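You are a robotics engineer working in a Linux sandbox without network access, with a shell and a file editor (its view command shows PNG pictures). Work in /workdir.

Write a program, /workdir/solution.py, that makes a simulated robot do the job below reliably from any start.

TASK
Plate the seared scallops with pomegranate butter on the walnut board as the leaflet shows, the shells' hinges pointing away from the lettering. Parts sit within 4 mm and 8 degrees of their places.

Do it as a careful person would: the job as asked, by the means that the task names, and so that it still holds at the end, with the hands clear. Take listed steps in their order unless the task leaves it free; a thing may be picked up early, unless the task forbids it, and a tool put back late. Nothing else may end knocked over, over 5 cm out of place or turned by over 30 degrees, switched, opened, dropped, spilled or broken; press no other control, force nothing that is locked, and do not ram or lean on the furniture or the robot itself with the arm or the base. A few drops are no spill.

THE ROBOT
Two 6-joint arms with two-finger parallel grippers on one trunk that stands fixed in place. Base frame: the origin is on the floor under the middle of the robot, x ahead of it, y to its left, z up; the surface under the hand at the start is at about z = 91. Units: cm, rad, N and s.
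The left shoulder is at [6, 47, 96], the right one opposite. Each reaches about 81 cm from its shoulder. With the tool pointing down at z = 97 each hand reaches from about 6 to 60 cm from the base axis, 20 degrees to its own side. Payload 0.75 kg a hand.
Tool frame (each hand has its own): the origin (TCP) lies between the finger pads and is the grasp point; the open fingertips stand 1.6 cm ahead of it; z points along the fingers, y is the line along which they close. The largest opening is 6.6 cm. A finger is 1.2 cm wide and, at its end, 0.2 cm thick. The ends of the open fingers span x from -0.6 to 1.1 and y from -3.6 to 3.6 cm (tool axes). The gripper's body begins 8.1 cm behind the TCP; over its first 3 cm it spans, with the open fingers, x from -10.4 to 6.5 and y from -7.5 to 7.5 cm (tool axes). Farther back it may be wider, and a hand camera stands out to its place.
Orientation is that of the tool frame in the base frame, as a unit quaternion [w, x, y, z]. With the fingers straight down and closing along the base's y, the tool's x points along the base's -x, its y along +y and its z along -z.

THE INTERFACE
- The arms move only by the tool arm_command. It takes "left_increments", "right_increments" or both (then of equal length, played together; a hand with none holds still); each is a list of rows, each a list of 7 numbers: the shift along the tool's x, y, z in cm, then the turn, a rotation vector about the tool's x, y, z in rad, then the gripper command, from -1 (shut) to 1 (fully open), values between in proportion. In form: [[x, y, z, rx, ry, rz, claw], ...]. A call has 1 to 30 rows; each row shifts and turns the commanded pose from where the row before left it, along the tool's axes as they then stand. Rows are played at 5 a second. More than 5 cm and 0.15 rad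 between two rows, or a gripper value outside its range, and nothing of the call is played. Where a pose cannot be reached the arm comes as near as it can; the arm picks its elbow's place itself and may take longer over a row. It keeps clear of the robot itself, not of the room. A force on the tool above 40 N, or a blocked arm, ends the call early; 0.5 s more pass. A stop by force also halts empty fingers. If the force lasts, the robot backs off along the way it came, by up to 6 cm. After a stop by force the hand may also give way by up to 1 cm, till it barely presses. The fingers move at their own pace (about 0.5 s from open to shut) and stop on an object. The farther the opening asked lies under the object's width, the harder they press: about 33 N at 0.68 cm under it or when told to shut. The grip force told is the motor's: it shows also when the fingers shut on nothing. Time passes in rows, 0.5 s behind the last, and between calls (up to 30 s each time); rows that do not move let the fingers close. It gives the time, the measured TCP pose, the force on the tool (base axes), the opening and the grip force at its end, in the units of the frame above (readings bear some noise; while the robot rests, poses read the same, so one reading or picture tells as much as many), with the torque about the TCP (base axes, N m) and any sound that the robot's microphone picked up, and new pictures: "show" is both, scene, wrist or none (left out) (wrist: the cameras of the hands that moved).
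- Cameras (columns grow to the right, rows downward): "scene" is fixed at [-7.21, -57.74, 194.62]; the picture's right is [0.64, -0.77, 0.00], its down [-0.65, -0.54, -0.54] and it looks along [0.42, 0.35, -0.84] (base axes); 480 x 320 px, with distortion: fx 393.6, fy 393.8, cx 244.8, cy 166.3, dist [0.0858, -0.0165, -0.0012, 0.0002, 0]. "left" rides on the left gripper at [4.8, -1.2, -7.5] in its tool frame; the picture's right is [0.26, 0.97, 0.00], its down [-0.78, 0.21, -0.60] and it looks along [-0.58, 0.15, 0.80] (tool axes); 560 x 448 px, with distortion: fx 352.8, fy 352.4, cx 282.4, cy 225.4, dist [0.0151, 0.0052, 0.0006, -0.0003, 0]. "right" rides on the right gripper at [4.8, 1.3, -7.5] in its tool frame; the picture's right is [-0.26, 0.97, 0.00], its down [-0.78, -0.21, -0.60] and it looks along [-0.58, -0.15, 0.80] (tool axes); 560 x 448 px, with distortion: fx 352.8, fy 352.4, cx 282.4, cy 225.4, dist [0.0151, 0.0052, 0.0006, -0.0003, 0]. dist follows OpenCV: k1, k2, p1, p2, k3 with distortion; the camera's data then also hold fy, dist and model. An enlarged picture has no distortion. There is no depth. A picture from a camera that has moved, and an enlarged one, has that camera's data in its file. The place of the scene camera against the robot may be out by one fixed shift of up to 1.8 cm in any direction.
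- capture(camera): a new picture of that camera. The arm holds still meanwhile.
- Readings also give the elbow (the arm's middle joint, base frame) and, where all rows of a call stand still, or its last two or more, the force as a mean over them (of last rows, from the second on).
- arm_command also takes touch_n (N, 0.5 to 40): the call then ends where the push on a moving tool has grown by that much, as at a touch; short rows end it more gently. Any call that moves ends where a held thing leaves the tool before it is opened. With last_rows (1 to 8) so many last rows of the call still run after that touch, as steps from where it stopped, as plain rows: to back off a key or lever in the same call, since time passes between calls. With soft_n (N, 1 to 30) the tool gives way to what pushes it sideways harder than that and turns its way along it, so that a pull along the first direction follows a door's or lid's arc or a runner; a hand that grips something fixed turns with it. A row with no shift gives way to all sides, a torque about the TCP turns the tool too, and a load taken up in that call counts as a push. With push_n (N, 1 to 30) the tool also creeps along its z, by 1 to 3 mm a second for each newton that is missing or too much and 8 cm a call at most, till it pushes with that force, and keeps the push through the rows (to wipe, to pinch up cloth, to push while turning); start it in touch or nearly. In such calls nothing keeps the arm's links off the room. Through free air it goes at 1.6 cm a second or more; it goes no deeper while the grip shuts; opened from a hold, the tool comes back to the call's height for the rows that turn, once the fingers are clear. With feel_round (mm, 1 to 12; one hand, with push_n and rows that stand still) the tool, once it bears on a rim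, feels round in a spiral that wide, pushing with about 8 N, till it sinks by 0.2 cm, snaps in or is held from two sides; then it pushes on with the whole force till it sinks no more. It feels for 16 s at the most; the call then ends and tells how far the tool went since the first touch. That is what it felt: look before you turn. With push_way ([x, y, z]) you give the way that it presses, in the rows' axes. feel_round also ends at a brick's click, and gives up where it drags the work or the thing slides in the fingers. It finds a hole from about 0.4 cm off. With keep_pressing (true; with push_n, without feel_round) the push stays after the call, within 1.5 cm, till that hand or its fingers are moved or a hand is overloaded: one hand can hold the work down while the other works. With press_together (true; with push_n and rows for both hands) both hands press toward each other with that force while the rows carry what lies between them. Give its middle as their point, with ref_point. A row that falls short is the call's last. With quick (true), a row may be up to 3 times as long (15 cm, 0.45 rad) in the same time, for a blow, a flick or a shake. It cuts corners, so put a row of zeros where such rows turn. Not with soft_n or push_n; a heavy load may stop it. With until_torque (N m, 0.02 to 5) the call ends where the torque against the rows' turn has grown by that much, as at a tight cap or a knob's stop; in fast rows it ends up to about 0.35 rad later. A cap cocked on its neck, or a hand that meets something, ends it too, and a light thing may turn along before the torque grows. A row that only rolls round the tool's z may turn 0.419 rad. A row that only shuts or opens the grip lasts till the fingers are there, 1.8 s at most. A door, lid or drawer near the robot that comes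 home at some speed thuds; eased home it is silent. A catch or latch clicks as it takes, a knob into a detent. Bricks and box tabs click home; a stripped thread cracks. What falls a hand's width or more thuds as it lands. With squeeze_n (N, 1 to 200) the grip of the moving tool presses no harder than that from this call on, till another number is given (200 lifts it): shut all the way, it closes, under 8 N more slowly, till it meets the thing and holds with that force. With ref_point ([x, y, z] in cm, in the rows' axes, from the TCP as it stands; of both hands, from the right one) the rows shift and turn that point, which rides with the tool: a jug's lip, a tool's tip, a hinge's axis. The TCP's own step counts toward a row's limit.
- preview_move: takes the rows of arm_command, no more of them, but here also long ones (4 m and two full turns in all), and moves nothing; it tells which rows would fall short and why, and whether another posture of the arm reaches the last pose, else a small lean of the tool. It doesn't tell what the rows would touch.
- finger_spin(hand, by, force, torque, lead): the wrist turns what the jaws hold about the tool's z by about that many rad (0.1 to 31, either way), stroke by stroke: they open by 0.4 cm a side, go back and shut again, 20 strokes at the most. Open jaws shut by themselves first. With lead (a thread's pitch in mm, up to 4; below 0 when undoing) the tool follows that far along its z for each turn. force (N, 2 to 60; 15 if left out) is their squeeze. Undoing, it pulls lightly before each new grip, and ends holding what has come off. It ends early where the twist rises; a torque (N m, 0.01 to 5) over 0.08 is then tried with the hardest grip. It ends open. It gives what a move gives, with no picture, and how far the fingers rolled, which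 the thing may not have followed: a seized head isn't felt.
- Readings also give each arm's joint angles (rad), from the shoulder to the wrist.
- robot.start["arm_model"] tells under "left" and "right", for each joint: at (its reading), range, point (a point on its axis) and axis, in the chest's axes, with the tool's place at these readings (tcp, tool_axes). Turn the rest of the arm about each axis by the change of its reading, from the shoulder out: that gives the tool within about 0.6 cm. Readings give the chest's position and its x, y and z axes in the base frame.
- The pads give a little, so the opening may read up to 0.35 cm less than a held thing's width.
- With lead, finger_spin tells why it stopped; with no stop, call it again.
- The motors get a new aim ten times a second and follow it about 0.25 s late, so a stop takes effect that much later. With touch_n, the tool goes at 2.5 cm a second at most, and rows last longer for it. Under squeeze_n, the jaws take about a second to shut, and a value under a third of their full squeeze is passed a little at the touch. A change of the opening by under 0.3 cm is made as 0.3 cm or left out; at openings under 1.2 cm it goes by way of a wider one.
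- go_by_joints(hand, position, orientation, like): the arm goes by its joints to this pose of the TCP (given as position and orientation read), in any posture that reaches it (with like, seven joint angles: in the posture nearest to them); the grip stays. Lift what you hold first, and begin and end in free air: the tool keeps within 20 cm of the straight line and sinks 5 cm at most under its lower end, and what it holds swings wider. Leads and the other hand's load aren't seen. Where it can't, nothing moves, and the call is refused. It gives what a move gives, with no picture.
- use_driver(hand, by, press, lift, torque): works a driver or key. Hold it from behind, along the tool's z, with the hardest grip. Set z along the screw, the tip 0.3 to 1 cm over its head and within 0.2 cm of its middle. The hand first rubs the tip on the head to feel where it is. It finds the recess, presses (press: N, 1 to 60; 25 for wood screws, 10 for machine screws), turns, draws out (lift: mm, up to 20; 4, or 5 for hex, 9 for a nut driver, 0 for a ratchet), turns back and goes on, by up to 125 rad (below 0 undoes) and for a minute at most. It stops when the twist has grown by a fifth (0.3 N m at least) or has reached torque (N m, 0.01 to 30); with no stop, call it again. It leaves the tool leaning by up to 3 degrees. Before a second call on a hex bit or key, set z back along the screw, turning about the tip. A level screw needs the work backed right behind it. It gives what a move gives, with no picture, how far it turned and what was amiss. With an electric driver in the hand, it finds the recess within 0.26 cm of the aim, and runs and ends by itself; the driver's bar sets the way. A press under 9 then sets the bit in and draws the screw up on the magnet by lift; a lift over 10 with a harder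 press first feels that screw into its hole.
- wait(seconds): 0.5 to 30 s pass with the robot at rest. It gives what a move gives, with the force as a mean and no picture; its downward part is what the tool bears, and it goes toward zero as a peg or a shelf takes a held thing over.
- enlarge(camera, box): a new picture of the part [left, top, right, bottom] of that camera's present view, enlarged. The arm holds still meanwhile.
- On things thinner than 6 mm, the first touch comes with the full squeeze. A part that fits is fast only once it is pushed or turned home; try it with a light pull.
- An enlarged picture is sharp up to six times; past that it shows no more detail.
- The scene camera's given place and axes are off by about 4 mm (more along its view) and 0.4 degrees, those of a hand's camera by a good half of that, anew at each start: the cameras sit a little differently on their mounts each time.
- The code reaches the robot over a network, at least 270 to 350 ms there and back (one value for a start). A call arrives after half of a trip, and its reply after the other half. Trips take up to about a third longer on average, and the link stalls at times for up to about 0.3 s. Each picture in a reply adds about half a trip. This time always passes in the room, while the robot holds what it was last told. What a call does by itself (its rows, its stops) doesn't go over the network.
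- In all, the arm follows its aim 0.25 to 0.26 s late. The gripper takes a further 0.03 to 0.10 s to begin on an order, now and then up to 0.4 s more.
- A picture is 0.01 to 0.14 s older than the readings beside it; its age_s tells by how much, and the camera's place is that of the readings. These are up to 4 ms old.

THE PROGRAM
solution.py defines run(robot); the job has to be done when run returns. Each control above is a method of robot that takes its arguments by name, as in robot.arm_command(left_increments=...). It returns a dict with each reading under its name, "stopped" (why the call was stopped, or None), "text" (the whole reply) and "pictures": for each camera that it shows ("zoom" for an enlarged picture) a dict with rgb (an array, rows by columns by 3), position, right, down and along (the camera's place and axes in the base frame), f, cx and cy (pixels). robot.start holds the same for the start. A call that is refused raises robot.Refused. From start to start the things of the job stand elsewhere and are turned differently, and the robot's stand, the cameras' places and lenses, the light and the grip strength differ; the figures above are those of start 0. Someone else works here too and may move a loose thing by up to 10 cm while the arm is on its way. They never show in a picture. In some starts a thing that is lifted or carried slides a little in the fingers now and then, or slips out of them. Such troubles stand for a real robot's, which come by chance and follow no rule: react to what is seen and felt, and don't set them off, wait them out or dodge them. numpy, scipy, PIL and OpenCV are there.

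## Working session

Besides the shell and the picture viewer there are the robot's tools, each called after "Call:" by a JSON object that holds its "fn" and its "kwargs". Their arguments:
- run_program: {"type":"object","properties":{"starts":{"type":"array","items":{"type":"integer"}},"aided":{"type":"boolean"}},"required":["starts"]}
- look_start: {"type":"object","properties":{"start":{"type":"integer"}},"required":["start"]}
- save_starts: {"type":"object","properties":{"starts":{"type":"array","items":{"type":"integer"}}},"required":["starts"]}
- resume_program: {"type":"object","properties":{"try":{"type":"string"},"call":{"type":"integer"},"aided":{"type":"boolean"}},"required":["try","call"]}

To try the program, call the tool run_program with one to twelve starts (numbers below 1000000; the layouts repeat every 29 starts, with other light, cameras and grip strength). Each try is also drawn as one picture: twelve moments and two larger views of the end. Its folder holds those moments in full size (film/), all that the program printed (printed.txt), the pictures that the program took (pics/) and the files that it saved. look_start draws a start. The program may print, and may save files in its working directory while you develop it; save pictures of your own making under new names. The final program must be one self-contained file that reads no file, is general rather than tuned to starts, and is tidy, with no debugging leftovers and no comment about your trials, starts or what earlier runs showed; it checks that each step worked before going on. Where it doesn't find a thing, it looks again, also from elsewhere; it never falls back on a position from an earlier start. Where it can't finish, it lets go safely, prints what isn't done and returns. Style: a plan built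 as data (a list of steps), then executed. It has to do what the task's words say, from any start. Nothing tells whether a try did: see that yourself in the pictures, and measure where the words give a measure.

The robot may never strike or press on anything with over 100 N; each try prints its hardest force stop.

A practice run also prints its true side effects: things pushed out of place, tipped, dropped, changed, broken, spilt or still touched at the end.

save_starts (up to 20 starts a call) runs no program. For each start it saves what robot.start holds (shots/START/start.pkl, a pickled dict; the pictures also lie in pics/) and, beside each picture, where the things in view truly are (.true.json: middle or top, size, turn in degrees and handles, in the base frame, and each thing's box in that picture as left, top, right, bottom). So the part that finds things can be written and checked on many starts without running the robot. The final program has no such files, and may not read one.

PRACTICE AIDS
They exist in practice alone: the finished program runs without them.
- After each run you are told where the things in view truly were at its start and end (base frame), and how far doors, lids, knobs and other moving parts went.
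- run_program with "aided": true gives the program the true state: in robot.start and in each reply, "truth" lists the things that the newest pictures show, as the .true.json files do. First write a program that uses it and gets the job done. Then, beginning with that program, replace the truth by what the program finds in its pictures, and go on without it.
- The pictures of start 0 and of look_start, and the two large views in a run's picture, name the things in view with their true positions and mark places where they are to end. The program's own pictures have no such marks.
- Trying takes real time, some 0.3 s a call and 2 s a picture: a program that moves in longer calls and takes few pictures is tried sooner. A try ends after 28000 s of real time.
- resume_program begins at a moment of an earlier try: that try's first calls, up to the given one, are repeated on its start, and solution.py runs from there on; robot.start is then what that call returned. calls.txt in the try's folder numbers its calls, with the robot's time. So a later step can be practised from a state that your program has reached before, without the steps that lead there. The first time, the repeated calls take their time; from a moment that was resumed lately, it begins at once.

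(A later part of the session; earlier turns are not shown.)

Call:
{"fn": "run_program", "kwargs": {"starts": [6,5,10,15,18,21,25], "aided": true}}

```text
start 6: the program ran to its end; ended at 416 s after 145 calls; force stops 0; side effects: none; picture: runs/028_start6/film.png
truly, at the start (base frame, cm): walnut serving board middle [43.2, 8.5, 92.0], turned -91.0 degrees; shell dish middle [43.6, 37.8, 92.2], turned 122.0 degrees; seared king scallop middle [28.7, 26.1, 92.7], turned -85.0 degrees; pomegranate butter pat middle [25.5, -24.8, 91.6], turned 58.0 degrees; shell dish middle [31.4, 43.4, 92.2], turned -2.0 degrees; seared king scallop middle [29.3, 18.9, 92.7], turned -15.0 degrees; pomegranate butter pat middle [26.1, -4.2, 92.0], turned -17.0 degrees; shell dish middle [44.3, 49.2, 92.2], turned -1.0 degrees; seared king scallop middle [29.9, 11.7, 92.7], turned 55.0 degrees; pomegranate butter pat middle [31.6, 2.4, 92.3], turned 76.0 degrees; pomegranate jelly cup middle [44.4, -17.4, 92.8], turned -144.0 degrees; lemon half middle [31.7, -18.3, 92.5], turned -95.0 degrees; steel resting tray middle [29.3, 18.9, 91.4], turned -85.0 degrees; butter slate middle [30.2, -5.0, 91.3], turned -95.0 degrees; leaflet middle [39.5, -44.8, 104.3], turned -88.0 degrees; measuring jug middle [62.5, -21.0, 98.2], turned 20.0 degrees
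truly, at the end (base frame, cm): walnut serving board middle [43.2, 8.5, 92.0], turned -91.0 degrees; shell dish middle [44.3, 22.7, 93.6], turned -91.0 degrees; pomegranate butter pat middle [25.5, -24.8, 91.6], turned 58.0 degrees; shell dish middle [44.1, 5.4, 93.6], turned -92.0 degrees; pomegranate butter pat middle [26.1, -4.2, 92.0], turned -17.0 degrees; shell dish middle [44.1, 14.1, 93.6], turned -92.0 degrees; seared king scallop middle [29.9, 11.7, 92.7], turned 55.0 degrees; pomegranate butter pat middle [31.6, 2.4, 92.3], turned 76.0 degrees; pomegranate jelly cup middle [44.4, -17.4, 92.8], turned -144.0 degrees; lemon half middle [31.7, -18.3, 92.5], turned -95.0 degrees; leaflet middle [39.5, -44.8, 104.3], turned -88.0 degrees; butter slate middle [30.2, -5.0, 91.3], turned -95.0 degrees; steel resting tray middle [29.3, 18.9, 91.4], turned -85.0 degrees
truly, parts that move: salt mill head turns from 0 (shut) to 360 (open) degrees: 0 at the start, 0 to 0 on the way, 0 at the end; pepper mill head turns from 0 (shut) to 360 (open) degrees: -0 at the start, -0 to -0 on the way, -0 at the end; steel roll-top box lid turns from 0 (shut) to 78 (open) degrees: -0 at the start, -0 to -0 on the way, -0 at the end
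                                                                                                                                                                                                                                                                                                                                                                                                                                                                                                                                                                                                                                                                                                                                                                                                                                                                                                                                                                                                                                                                                                                                                                                                                                                                                                                                                                                                                                                                                                                                                                                                                                                                                                                                                                                                                                                                                                                                                                                                                                                                                                                                                                                                                                                                                                                                                          
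SUMMARY carries 3 last seen: she 0.8/0 she 0.7/-1 she 0.9/-1
[90] SLIP shell at [48. 14. 98.]
[90] slipped.
  [104] sized True shell [44.2 14.6 92.4] t0; true ([44.1, 14.1, 93.6], 0)
TRUE she 0.9 she 1.0 she 0.7
real s 270 calls 145

start 5: the program ran to its end; ended at 3424 s after 1202 calls; force stops 0; side effects: none; picture: runs/028_start5/film.png
truly, at the start (base frame, cm): walnut serving board middle [49.1, 7.2, 92.0], turned -88.0 degrees; shell dish middle [50.2, 33.2, 92.2], turned -62.0 degrees; seared king scallop middle [33.4, 21.2, 92.7], turned -83.0 degrees; pomegranate butter pat middle [44.4, -20.7, 91.6], turned 174.0 degrees; shell dish middle [33.2, 31.6, 92.2], turned 87.0 degrees; seared king scallop middle [34.3, 14.1, 92.7], turned -13.0 degrees; pomegranate butter pat middle [45.8, -15.4, 91.6], turned -29.0 degrees; shell dish middle [38.3, 46.9, 92.2], turned -124.0 degrees; seared king scallop middle [35.3, 6.9, 92.7], turned 57.0 degrees; pomegranate butter pat middle [30.6, -17.3, 91.6], turned 66.0 degrees; pomegranate jelly cup middle [51.7, -22.9, 92.8], turned -30.0 degrees; lemon half middle [32.2, -23.5, 92.5], turned 171.0 degrees; butter slate middle [35.5, -9.3, 91.3], turned -90.0 degrees; steel resting tray middle [34.3, 14.1, 91.4], turned -83.0 degrees; leaflet middle [40.1, -50.0, 104.3], turned -90.0 degrees; measuring jug middle [67.5, -26.0, 98.2], turned 20.0 degrees
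truly, at the end (base frame, cm): walnut serving board middle [49.1, 7.2, 92.0], turned -88.0 degrees; shell dish middle [49.7, 12.8, 93.6], turned -87.0 degrees; seared king scallop middle [33.4, 21.2, 92.7], turned -83.0 degrees; pomegranate butter pat middle [44.4, -20.7, 91.6], turned 174.0 degrees; shell dish middle [40.8, 22.8, 92.8], turned 10.0 degrees; seared king scallop middle [34.3, 14.1, 92.7], turned -12.0 degrees; pomegranate butter pat middle [45.8, -15.4, 91.6], turned -29.0 degrees; shell dish middle [49.5, 21.4, 93.6], turned -87.0 degrees; seared king scallop middle [35.3, 6.9, 92.7], turned 58.0 degrees; pomegranate butter pat middle [30.6, -17.3, 91.6], turned 66.0 degrees; pomegranate jelly cup middle [51.7, -22.9, 92.8], turned -30.0 degrees; lemon half middle [32.2, -23.5, 92.5], turned 171.0 degrees; leaflet middle [40.1, -50.0, 104.3], turned -90.0 degrees; butter slate middle [35.5, -9.3, 91.3], turned -90.0 degrees
truly, parts that move: pepper mill head turns from 0 (shut) to 360 (open) degrees: -0 at the start, -0 to -0 on the way, -0 at the end; salt mill head turns from 0 (shut) to 360 (open) degrees: 0 at the start, 0 to 0 on the way, 0 at the end; steel roll-top box lid turns from 0 (shut) to 78 (open) degrees: -0 at the start, -0 to -0 on the way, -0 at the end
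8], 43)
  [193] drag [-2.6  0.   0. ]
  [212] sized True shell [48.3 33.5 91. ] t0; true ([48.7, 33.2, 92.2], 0)
[225] SLIP shell at [ 52.  34. 104.]
[225] slipped.
  [238] sized True shell [50.3 33.4 91. ] t0; true ([50.6, 33.1, 92.2], 0)
  [238] drag [-3.4  1.2  0. ]
  [261] sized True shell [47.1 34.2 91. ] t0; true ([47.5, 34.0, 92.2], 0)
[274] SLIP shell at [ 53.  28. 106.]
[274] slipped.
  [288] sized True shell [49.8 33.5 91. ] t0; true ([50.1, 33.2, 92.2], 0)
  [288] drag [-3.6  0.   0. ]
  [311] sized True shell [46.5 33.5 91. ] t0; true ([46.8, 33.3, 92.2], 0)
[349] tour
  [408] sized False shell [40.6 23.  91. ] t0; true ([40.8, 22.8, 92.8], 42)
[408] a shell is nowhere to be seen.
[410] tour
  [469] sized False shell [40.6 23.2 91. ] t0; true ([40.8, 22.8, 92.8], 42)
[469] a shell is nowhere to be seen.
[471] tour
  [529] sized False shell [40.6 23.2 91. ] t0; true ([40.8, 22.8, 92.8], 42)
[529] a shell is nowhere to be seen.
[531] tour
  [590] sized False shell [40.6 23.  91. ] t0; true ([40.8, 22.8, 92.8], 42)
[590] a shell is nowhere to be seen.
[592] tour
  [651] sized False shell [40.6 23.2 91. ] t0; true ([40.8, 22.8, 92.8], 42)
[651] a shell is nowhere to be seen.
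[653] tour
  [711] sized False shell [40.6 23.2 91. ] t0; true ([40.8, 22.8, 92.8], 42)
[711] a shell is nowhere to be seen.
[713] tour
  [772] sized False shell [40.6 23.  91. ] t0; true ([40.8, 22.8, 92.8], 42)
[772] a shell is nowhere to be seen.
[774] tour
  [833] sized False shell [40.6 23.2 91. ] t0; true ([40.8, 22.8, 92.8], 42)
[833] a shell is nowhere to be seen.
[835] tour
  [893] sized False shell [40.6 23.2 91. ] t0; true ([40.8, 22.8, 92.8], 42)
[893] a shell is nowhere to be seen.
[895] tour
  [954] sized False shell [40.6 23.  91. ] t0; true ([40.8, 22.8, 92.8], 42)
[954] a shell is nowhere to be seen.
[956] tour
  [1015] sized False shell [40.6 23.2 91. ] t0; true ([40.8, 22.8, 92.8], 42)
[1015] a shell is nowhere to be seen.
[1017] tour
  [1075] sized False shell [40.6 23.2 91. ] t0; true ([40.8, 22.8, 92.8], 42)
[1075] a shell is nowhere to be seen.
[1077] tour
  [1136] sized False shell [40.6 23.  91. ] t0; true ([40.8, 22.8, 92.8], 42)
[1136] a shell is nowhere to be seen.
[1138] tour
  [1197] sized False shell [40.6 23.2 91. ] t0; true ([40.8, 22.8, 92.8], 42)
[1197] a shell is nowhere to be seen.
[1197] Stopping: the shell does not get to its place.
[1201] Not done: the shell at the place of shell 3.
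TRUE she 0.8 she 83.9t42 she 1.4
real s 1417 calls 1202

start 10: the program ran to its end; ended at 825 s after 311 calls; force stops 0; side effects: none; picture: runs/028_start10/film.png
truly, at the start (base frame, cm): walnut serving board middle [48.9, 15.6, 92.0], turned -91.0 degrees; shell dish middle [51.0, 56.8, 92.2], turned -170.0 degrees; seared king scallop middle [35.5, 31.2, 92.7], turned -90.0 degrees; pomegranate butter pat middle [32.3, -17.3, 91.6], turned -67.0 degrees; shell dish middle [36.5, 42.3, 92.2], turned -113.0 degrees; seared king scallop middle [35.5, 24.0, 92.7], turned -20.0 degrees; pomegranate butter pat middle [37.3, -4.1, 92.0], turned -81.0 degrees; shell dish middle [38.1, 56.8, 92.2], turned 18.0 degrees; seared king scallop middle [35.5, 16.8, 92.7], turned 50.0 degrees; pomegranate butter pat middle [29.9, 9.3, 91.6], turned 133.0 degrees; pomegranate jelly cup middle [51.2, -9.4, 92.8], turned 93.0 degrees; lemon half middle [44.2, -9.2, 92.5], turned -174.0 degrees; butter slate middle [33.3, -2.5, 91.3], turned -80.0 degrees; steel resting tray middle [35.5, 24.0, 91.4], turned -90.0 degrees; leaflet middle [45.4, -40.0, 104.3], turned -90.0 degrees; measuring jug middle [67.5, -16.0, 98.2], turned 20.0 degrees
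truly, at the end (base frame, cm): walnut serving board middle [48.9, 15.7, 92.0], turned -91.0 degrees; shell dish middle [49.8, 12.6, 93.6], turned -91.0 degrees; seared king scallop middle [35.5, 31.2, 92.7], turned -90.0 degrees; pomegranate butter pat middle [32.3, -17.3, 91.6], turned -67.0 degrees; shell dish middle [50.0, 29.9, 93.6], turned -90.0 degrees; seared king scallop middle [35.5, 24.0, 92.7], turned -20.0 degrees; pomegranate butter pat middle [37.3, -4.1, 92.0], turned -81.0 degrees; shell dish middle [49.8, 21.2, 93.6], turned -91.0 degrees; seared king scallop middle [35.5, 16.8, 92.7], turned 50.0 degrees; pomegranate butter pat middle [29.9, 9.3, 91.6], turned 133.0 degrees; pomegranate jelly cup middle [51.2, -9.4, 92.8], turned 93.0 degrees; lemon half middle [44.2, -9.2, 92.5], turned -174.0 degrees; leaflet middle [45.4, -40.0, 104.3], turned -90.0 degrees; steel resting tray middle [35.5, 24.0, 91.4], turned -90.0 degrees; butter slate middle [33.3, -2.5, 91.3], turned -80.0 degrees
truly, parts that move: salt mill head turns from 0 (shut) to 360 (open) degrees: 0 at the start, 0 to 0 on the way, 0 at the end; pepper mill head turns from 0 (shut) to 360 (open) degrees: -0 at the start, -0 to -0 on the way, -0 at the end; steel roll-top box lid turns from 0 (shut) to 78 (open) degrees: -0 at the start, -0 to -0 on the way, -0 at the end
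                                                                                                                                                                                                                                                                                                                                                                                                                                                                                                                                                                                                                                                                                                                                                                                                                                                                                                                                                                                                                                                                                                                                                                                                                                                                                                                                                                                                                                                                                                                                                                                                                                                                                                                                                                  
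SUMMARY carries 6 last seen: she 0.8/1 she 1.0/-1 she 0.6/-0
[62] SLIP shell at [52. 30. 99.]
[62] slipped.
  [76] sized True shell [48.3 30.5 92.9] t16; true ([49.7, 30.0, 93.9], 16)
  [76] drag [-0.5  2.6  0. ]
  [97] sized True shell [48.3 31.8 93. ] t0; true ([49.5, 31.5, 94.2], 0)
[111] SLIP shell at [ 51.  31. 109.]
[111] slipped.
  [124] sized True shell [48.7 30.3 92.4] t0; true ([49.8, 30.0, 93.6], 0)
  [180] drag [-4.6  0.   0. ]
  [205] sized True shell [45.5 57.4 91. ] t0; true ([46.6, 56.8, 92.2], 0)
[222] SLIP shell at [ 53.  39. 104.]
[222] slipped.
  [235] sized True shell [50.2 46.9 91. ] t0; true ([51.4, 46.4, 92.2], 0)
  [235] drag [-3.6  0.   0. ]
  [258] sized True shell [48.1 46.9 91. ] t0; true ([49.3, 46.4, 92.2], 0)
TRUE she 1.0 she 1.0 she 1.0
real s 442 calls 311

start 15: the program ran to its end; ended at 626 s after 236 calls; force stops 0; side effects: none; picture: runs/028_start15/film.png
truly, at the start (base frame, cm): walnut serving board middle [47.7, 10.1, 92.0], turned -92.0 degrees; shell dish middle [52.5, 39.1, 92.2], turned 18.0 degrees; seared king scallop middle [35.4, 25.5, 92.7], turned -92.0 degrees; pomegranate butter pat middle [41.8, -17.9, 91.6], turned 96.0 degrees; shell dish middle [39.9, 40.9, 92.2], turned -110.0 degrees; seared king scallop middle [35.1, 18.3, 92.7], turned -22.0 degrees; pomegranate butter pat middle [35.7, -16.3, 91.6], turned -41.0 degrees; shell dish middle [47.3, 54.2, 92.2], turned -165.0 degrees; seared king scallop middle [34.8, 11.1, 92.7], turned 48.0 degrees; pomegranate butter pat middle [33.1, -4.4, 92.3], turned 115.0 degrees; pomegranate jelly cup middle [49.5, -13.5, 92.8], turned -169.0 degrees; lemon half middle [30.3, -25.1, 92.5], turned -20.0 degrees; steel resting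 tray middle [35.1, 18.3, 91.4], turned -92.0 degrees; butter slate middle [33.2, -4.1, 91.3], turned -94.0 degrees; leaflet middle [45.4, -45.0, 104.3], turned -90.0 degrees; measuring jug middle [67.5, -21.0, 98.2], turned 20.0 degrees
truly, at the end (base frame, cm): walnut serving board middle [47.7, 10.1, 92.0], turned -92.0 degrees; shell dish middle [50.8, 31.8, 92.5], turned -5.0 degrees; seared king scallop middle [35.4, 25.5, 92.7], turned -92.0 degrees; pomegranate butter pat middle [41.8, -17.9, 91.6], turned 96.0 degrees; shell dish middle [49.1, 24.3, 93.6], turned -96.0 degrees; seared king scallop middle [35.1, 18.3, 92.7], turned -22.0 degrees; pomegranate butter pat middle [35.7, -16.3, 91.6], turned -41.0 degrees; shell dish middle [48.7, 38.7, 92.2], turned -122.0 degrees; seared king scallop middle [34.8, 11.1, 92.7], turned 48.0 degrees; pomegranate butter pat middle [33.1, -4.4, 92.3], turned 115.0 degrees; pomegranate jelly cup middle [49.5, -13.5, 92.8], turned -169.0 degrees; lemon half middle [30.3, -25.1, 92.5], turned -20.0 degrees; leaflet middle [45.4, -45.0, 104.3], turned -90.0 degrees; butter slate middle [33.2, -4.1, 91.3], turned -94.0 degrees; steel resting tray middle [35.1, 18.3, 91.4], turned -92.0 degrees
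truly, parts that move: salt mill head turns from 0 (shut) to 360 (open) degrees: 0 at the start, 0 to 0 on the way, 0 at the end; pepper mill head turns from 0 (shut) to 360 (open) degrees: -0 at the start, -0 to -0 on the way, -0 at the end
                                                                                                                                                                                                                                                                                                                                                                                                                                                                                                                                                                                                                                                                                                                                                                                                                                                                                                                                                                                                                                                                                                                                                                             
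SUMMARY carries 5 last seen:
[65] SLIP shell at [ 51.  41. 103.]
[65] slipped.
  [78] sized True shell [48.3 45.5 91. ] t0; true ([48.5, 44.6, 92.3], 2)
[85] the shell is not where it was.
  [100] sized True shell [33.5 48.9 91. ] t0; true ([33.9, 48.3, 92.2], 0)
[115] SLIP shell at [ 51.  31. 100.]
[115] slipped.
  [130] sized True shell [43.9 36.6 91. ] t0; true ([44.1, 36.0, 92.2], 0)
[146] SLIP shell at [53. 25. 97.]
[146] slipped.
  [161] sized True shell [49.  25.1 92.4] t0; true ([49.1, 24.3, 93.6], 0)
  [161] drag [-3.1 -5.3  0. ]
  [196] sized True shell [50.6 34.8 91. ] t0; true ([50.5, 34.4, 92.2], 0)
[207] SLIP shell at [ 52.  34. 103.]
[207] slipped.
  [220] sized True shell [48.6 39.6 91. ] t0; true ([48.7, 38.7, 92.2], 1)
[220] no hand can take the shell.
[222] no hand can take the shell.
[223] no hand can take the shell.
[224] no hand can take the shell.
[225] no hand can take the shell.
[226] no hand can take the shell.
[227] no hand can take the shell.
[228] no hand can take the shell.
[229] no hand can take the shell.
[230] no hand can take the shell.
[231] no hand can take the shell.
[232] no hand can take the shell.
[232] Stopping: the shell does not get to its place.
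[235] Not done: the shell at the place of shell 2.
[235] Not done: the shell at the place of shell 3.
TRUE she 74.0t13 she 0.6 she 144.8
real s 410 calls 236

start 18: the program ran to its end; ended at 1120 s after 409 calls; force stops 0; side effects: none; picture: runs/028_start18/film.png
truly, at the start (base frame, cm): walnut serving board middle [44.0, 4.5, 92.0], turned 89.0 degrees; shell dish middle [44.0, 30.3, 92.2], turned -82.0 degrees; seared king scallop middle [31.4, 20.2, 92.7], turned -91.0 degrees; pomegranate butter pat middle [26.9, -9.5, 92.3], turned -134.0 degrees; shell dish middle [32.8, 35.4, 92.2], turned 76.0 degrees; seared king scallop middle [31.3, 13.0, 92.7], turned -21.0 degrees; pomegranate butter pat middle [31.9, -22.4, 91.6], turned -166.0 degrees; shell dish middle [44.6, 46.4, 92.2], turned -120.0 degrees; seared king scallop middle [31.2, 5.8, 92.7], turned 49.0 degrees; pomegranate butter pat middle [24.3, 10.2, 91.6], turned 151.0 degrees; pomegranate jelly cup middle [47.2, -21.2, 92.8], turned 81.0 degrees; lemon half middle [39.3, -22.2, 92.5], turned -83.0 degrees; steel resting tray middle [31.3, 13.0, 91.4], turned -91.0 degrees; butter slate middle [28.6, -9.4, 91.3], turned -91.0 degrees; leaflet middle [39.9, -49.0, 104.3], turned -91.0 degrees; measuring jug middle [62.5, -26.0, 98.2], turned 20.0 degrees
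truly, at the end (base frame, cm): walnut serving board middle [44.0, 4.5, 92.0], turned 89.0 degrees; shell dish middle [39.8, 40.0, 92.2], turned -118.0 degrees; seared king scallop middle [31.4, 20.2, 92.7], turned -91.0 degrees; pomegranate butter pat middle [26.9, -9.5, 92.3], turned -134.0 degrees; shell dish middle [32.6, 35.4, 92.2], turned 79.0 degrees; seared king scallop middle [31.3, 13.0, 92.7], turned -21.0 degrees; pomegranate butter pat middle [31.9, -22.4, 91.6], turned -166.0 degrees; shell dish middle [43.0, 29.9, 92.2], turned -159.0 degrees; seared king scallop middle [31.2, 5.8, 92.7], turned 49.0 degrees; pomegranate butter pat middle [24.3, 10.2, 91.6], turned 151.0 degrees; pomegranate jelly cup middle [47.2, -21.2, 92.8], turned 81.0 degrees; lemon half middle [39.3, -22.2, 92.5], turned -83.0 degrees; leaflet middle [39.9, -49.0, 104.3], turned -91.0 degrees; butter slate middle [28.6, -9.4, 91.3], turned -91.0 degrees
truly, parts that move: salt mill head turns from 0 (shut) to 360 (open) degrees: 0 at the start, 0 to 0 on the way, 0 at the end; pepper mill head turns from 0 (shut) to 360 (open) degrees: -0 at the start, -0 to -0 on the way, -0 at the end; steel roll-top box lid turns from 0 (shut) to 78 (open) degrees: -0 at the start, -0 to -0 on the way, -0 at the end
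                                                                                                                                                                                                                                                                                                                                                                                                                                                                                                                                                                                                                                                                                               
SUMMARY carries 6 last seen:
[57] the shell is not where it was.
  [72] sized True shell [45.1 39.1 91. ] t0; true ([45.8, 39.0, 92.2], 0)
[86] SLIP shell at [ 50.  27. 104.]
[86] slipped.
  [99] sized True shell [41.1 32.6 91. ] t0; true ([41.7, 32.5, 92.2], 0)
[110] SLIP shell at [44. 40. 99.]
[110] slipped.
  [124] sized True shell [43.6 45.3 91. ] t0; true ([44.2, 45.0, 92.2], 0)
[136] SLIP shell at [ 48.  36. 105.]
[136] slipped.
  [150] sized True shell [45.2 45.  91. ] t0; true ([45.7, 44.7, 92.2], 0)
  [150] drag [-4.6  0.   0. ]
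  [173] sized True shell [41.8 45.1 91. ] t0; true ([42.3, 44.7, 92.2], 0)
[186] SLIP shell at [ 47.  18. 106.]
[186] slipped.
  [200] sized True shell [45.7 31.  91. ] t0; true ([46.2, 30.6, 92.2], 0)
  [200] drag [1.1 6.  0. ]
[208] the shell is not where it was.
  [223] sized True shell [39.3 33.3 91.9] t34; true ([40.5, 32.8, 92.7], 33)
  [223] drag [-1.1  6.   0. ]
  [248] sized True shell [38.8 34.8 91.4] t13; true ([39.6, 34.6, 92.5], 12)
  [248] drag [-0.5  2.6  0. ]
  [268] sized True shell [38.9 35.9 91.4] t11; true ([39.7, 35.7, 92.4], 10)
  [268] drag [0.8 4.5 0. ]
  [292] sized True shell [39.4 38.4 91. ] t0; true ([40.0, 38.2, 92.2], 0)
  [292] drag [-3.4 -1.2  0. ]
  [320] sized True shell [43.6 30.2 91. ] t0; true ([44.0, 29.8, 92.2], 0)
  [320] drag [-0.5  2.6  0. ]
  [342] sized True shell [39.2 40.2 91. ] t0; true ([39.8, 40.0, 92.2], 0)
  [342] drag [-2.4  0.9  0. ]
  [363] sized True shell [42.6 30.4 91. ] t0; true ([43.0, 30.0, 92.2], 0)
[405] the left hand does not settle on its aim.
[405] Stopping: the shell does not get to its place.
[408] Not done: the shell at the place of shell 1.
[408] Not done: the shell at the place of shell 2.
[408] Not done: the shell at the place of shell 3.
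TRUE she 212.2 she 204.3 she 107.0
real s 702 calls 409

start 21: the program ran to its end; ended at 767 s after 285 calls; force stops 0; side effects: none; picture: runs/028_start21/film.png
truly, at the start (base frame, cm): walnut serving board middle [44.2, 1.8, 92.0], turned -94.0 degrees; shell dish middle [43.1, 30.0, 92.2], turned -77.0 degrees; seared king scallop middle [30.5, 16.2, 92.7], turned -90.0 degrees; pomegranate butter pat middle [29.9, -4.9, 92.0], turned -103.0 degrees; shell dish middle [30.8, 43.6, 92.2], turned 172.0 degrees; seared king scallop middle [30.5, 9.0, 92.7], turned -20.0 degrees; pomegranate butter pat middle [27.6, -31.5, 91.6], turned -90.0 degrees; shell dish middle [46.0, 45.9, 92.2], turned 42.0 degrees; seared king scallop middle [30.5, 1.8, 92.7], turned 50.0 degrees; pomegranate butter pat middle [25.0, -0.2, 91.6], turned -95.0 degrees; pomegranate jelly cup middle [44.2, -24.3, 92.8], turned 74.0 degrees; lemon half middle [33.7, -27.9, 92.5], turned 149.0 degrees; steel resting tray middle [30.5, 9.0, 91.4], turned -90.0 degrees; butter slate middle [30.5, -14.3, 91.3], turned -90.0 degrees; leaflet middle [40.1, -54.1, 104.3], turned -90.0 degrees; measuring jug middle [62.5, -31.0, 98.2], turned 20.0 degrees
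truly, at the end (base frame, cm): walnut serving board middle [44.2, 1.8, 92.0], turned -94.0 degrees; shell dish middle [45.4, 7.3, 93.6], turned -94.0 degrees; seared king scallop middle [30.5, 16.2, 92.7], turned -90.0 degrees; pomegranate butter pat middle [29.9, -4.9, 92.0], turned -103.0 degrees; shell dish middle [44.7, -1.4, 93.6], turned -92.0 degrees; seared king scallop middle [30.5, 9.0, 92.7], turned -20.0 degrees; pomegranate butter pat middle [27.6, -31.5, 91.6], turned -90.0 degrees; shell dish middle [46.0, 15.9, 93.6], turned -88.0 degrees; seared king scallop middle [30.5, 1.8, 92.7], turned 50.0 degrees; pomegranate butter pat middle [25.0, -0.2, 91.6], turned -95.0 degrees; pomegranate jelly cup middle [44.2, -24.3, 92.8], turned 74.0 degrees; lemon half middle [33.7, -27.9, 92.5], turned 149.0 degrees; leaflet middle [40.1, -54.1, 104.3], turned -90.0 degrees; butter slate middle [30.5, -14.3, 91.3], turned -90.0 degrees
truly, parts that move: salt mill head turns from 0 (shut) to 360 (open) degrees: 0 at the start, 0 to 0 on the way, 0 at the end; pepper mill head turns from 0 (shut) to 360 (open) degrees: -0 at the start, -0 to -0 on the way, -0 at the end; steel roll-top box lid turns from 0 (shut) to 78 (open) degrees: -0 at the start, -0 to -0 on the way, -0 at the end
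                                                                                                                                                                                                                                                                                                                                                                                                                                                                                                                                                                                                                                                                                                                                                                                                                                                                                                                                                                                                                                                                                                                                                                                                                                                                                                                                                                                                                                                                                                                                                                                                                                                                                                                                                                                                                                                      
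SUMMARY carries 7 last seen: she 1.0/6 she 0.7/0 she 1.3/2
[94] SLIP shell at [ 47.  31. 103.]
[94] slipped.
  [108] sized True shell [45.4 36.7 91. ] t0; true ([45.8, 37.1, 92.2], 0)
  [108] drag [-2.   1.7  0. ]
  [130] sized True shell [43.4 38.4 91. ] t0; true ([43.8, 38.7, 92.2], 0)
[144] SLIP shell at [50. 15. 98.]
[144] slipped.
  [159] sized True shell [45.5 15.9 92.4] t0; true ([46.0, 16.1, 93.6], 0)
[171] SLIP shell at [ 49.  16. 103.]
[171] slipped.
  [185] sized True shell [45.6 15.7 92.4] t0; true ([46.1, 15.9, 93.6], 0)
[225] SLIP shell at [ 36.  38. 101.]
[225] slipped.
  [240] sized True shell [34.7 45.6 91. ] t0; true ([34.8, 45.5, 92.2], 0)
TRUE she 0.6 she 1.5 she 1.6
real s 451 calls 285

start 25: the program ran to its end; ended at 2424 s after 877 calls; force stops 0; side effects: none; picture: runs/028_start25/film.png
truly, at the start (base frame, cm): walnut serving board middle [49.3, 6.9, 92.0], turned -92.0 degrees; shell dish middle [49.8, 31.9, 92.2], turned -85.0 degrees; seared king scallop middle [35.6, 19.9, 92.7], turned -88.0 degrees; pomegranate butter pat middle [44.0, -15.8, 91.6], turned -166.0 degrees; shell dish middle [35.5, 31.5, 92.2], turned -117.0 degrees; seared king scallop middle [35.9, 12.7, 92.7], turned -18.0 degrees; pomegranate butter pat middle [30.1, 14.6, 91.6], turned 130.0 degrees; shell dish middle [39.6, 45.0, 92.2], turned 97.0 degrees; seared king scallop middle [36.1, 5.5, 92.7], turned 52.0 degrees; pomegranate butter pat middle [30.8, -10.7, 92.1], turned 165.0 degrees; pomegranate jelly cup middle [53.2, -18.8, 92.8], turned -178.0 degrees; lemon half middle [44.7, -23.9, 92.5], turned -116.0 degrees; butter slate middle [34.4, -11.3, 91.3], turned -91.0 degrees; steel resting tray middle [35.9,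 12.7, 91.4], turned -88.0 degrees; leaflet middle [39.3, -50.7, 104.3], turned -88.0 degrees
truly, at the end (base frame, cm): walnut serving board middle [49.3, 6.9, 92.0], turned -92.0 degrees; shell dish middle [50.2, 12.4, 93.6], turned -91.0 degrees; seared king scallop middle [35.6, 19.9, 92.7], turned -88.0 degrees; pomegranate butter pat middle [44.0, -15.8, 91.6], turned -166.0 degrees; shell dish middle [50.7, 21.1, 93.6], turned -91.0 degrees; seared king scallop middle [35.9, 12.7, 92.7], turned -18.0 degrees; pomegranate butter pat middle [30.1, 14.6, 91.6], turned 130.0 degrees; shell dish middle [49.6, 12.3, 94.7], turned -40.0 degrees; seared king scallop middle [36.1, 5.5, 92.7], turned 52.0 degrees; pomegranate butter pat middle [30.8, -10.7, 92.1], turned 165.0 degrees; pomegranate jelly cup middle [53.2, -18.8, 92.8], turned -178.0 degrees; lemon half middle [44.7, -23.9, 92.5], turned -116.0 degrees; leaflet middle [39.3, -50.7, 104.3], turned -88.0 degrees; butter slate middle [34.4, -11.3, 91.3], turned -91.0 degrees
truly, parts that move: salt mill head turns from 0 (shut) to 360 (open) degrees: 0 at the start, 0 to 0 on the way, 0 at the end; pepper mill head turns from 0 (shut) to 360 (open) degrees: -0 at the start, -0 to -0 on the way, -0 at the end; steel roll-top box lid turns from 0 (shut) to 78 (open) degrees: -0 at the start, -0 to -0 on the way, -0 at the end
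                                                                                                                                                                                                                                                                                                                                                                                                                                                                                                                                                                                                                                                                                                                                                                                                                                                                                                                                                                                                                                                                                                                                                                                                                                                                                                                                                                                                                                                               
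SUMMARY carries 4 last seen: she 1.7/0 she 0.7/2
[97] SLIP shell at [ 46.  37. 101.]
[97] slipped.
  [111] sized True shell [45.3 37.2 91.2] t7; true ([45.2, 37.3, 92.4], 7)
[152] SLIP shell at [ 54.  13. 109.]
[152] slipped.
  [165] sized False shell [37.  10.4 91. ] t0; true ([49.6, 12.3, 94.7], 0)
[165] tour
[217] tour
[268] a shell is nowhere to be seen.
[268] tour
[319] a shell is nowhere to be seen.
[319] tour
[369] a shell is nowhere to be seen.
[369] tour
[420] a shell is nowhere to be seen.
[420] tour
[471] a shell is nowhere to be seen.
[471] tour
[521] a shell is nowhere to be seen.
[521] tour
[572] a shell is nowhere to be seen.
[572] tour
[623] a shell is nowhere to be seen.
[623] tour
[673] a shell is nowhere to be seen.
[673] tour
[724] a shell is nowhere to be seen.
[724] tour
[775] a shell is nowhere to be seen.
[775] tour
[825] a shell is nowhere to be seen.
[825] tour
[876] a shell is nowhere to be seen.
[876] Stopping: the shell does not get to its place.
[876] Not done: the shell at the place of shell 3.
TRUE she 1.8 she 0.8 she 7.7
real s 1004 calls 877
```

```bash
cd /workdir; ls; wc -l src/*.py; cat mk.sh; ls runs | tail -20
```

```text
__pycache__
ba2.py
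bak
chk.py
dev
devlib.py
e1.py
e2.py
e3.py
e4.py
errm.py
fric.py
fric2.py
fric3.py
fric4.py
grid.py
mk.sh
mont.py
pics
runs
sfm.py
shots
solution.py
src
start0
truth.py
view
  181 src/10_geometry.py
  134 src/20_views.py
  132 src/30_calibrate.py
  248 src/35_things.py
  247 src/40_finding.py
  138 src/50_arm.py
  376 src/60_planning.py
  519 src/70_cook.py
 1975 total
#!/bin/sh
# mk.sh [extra dev files]: build solution.py for a development run
cd /workdir; cat src/*.py "$@" dev/logger.py > solution.py; python3 -m py_compile solution.py
026_start55
026_start56
026_start57
026_start58
026_start59
027_start1
027_start11
027_start14
027_start16
027_start2
027_start4
027_start6
027_start9
028_start10
028_start15
028_start18
028_start21
028_start25
028_start5
028_start6
```

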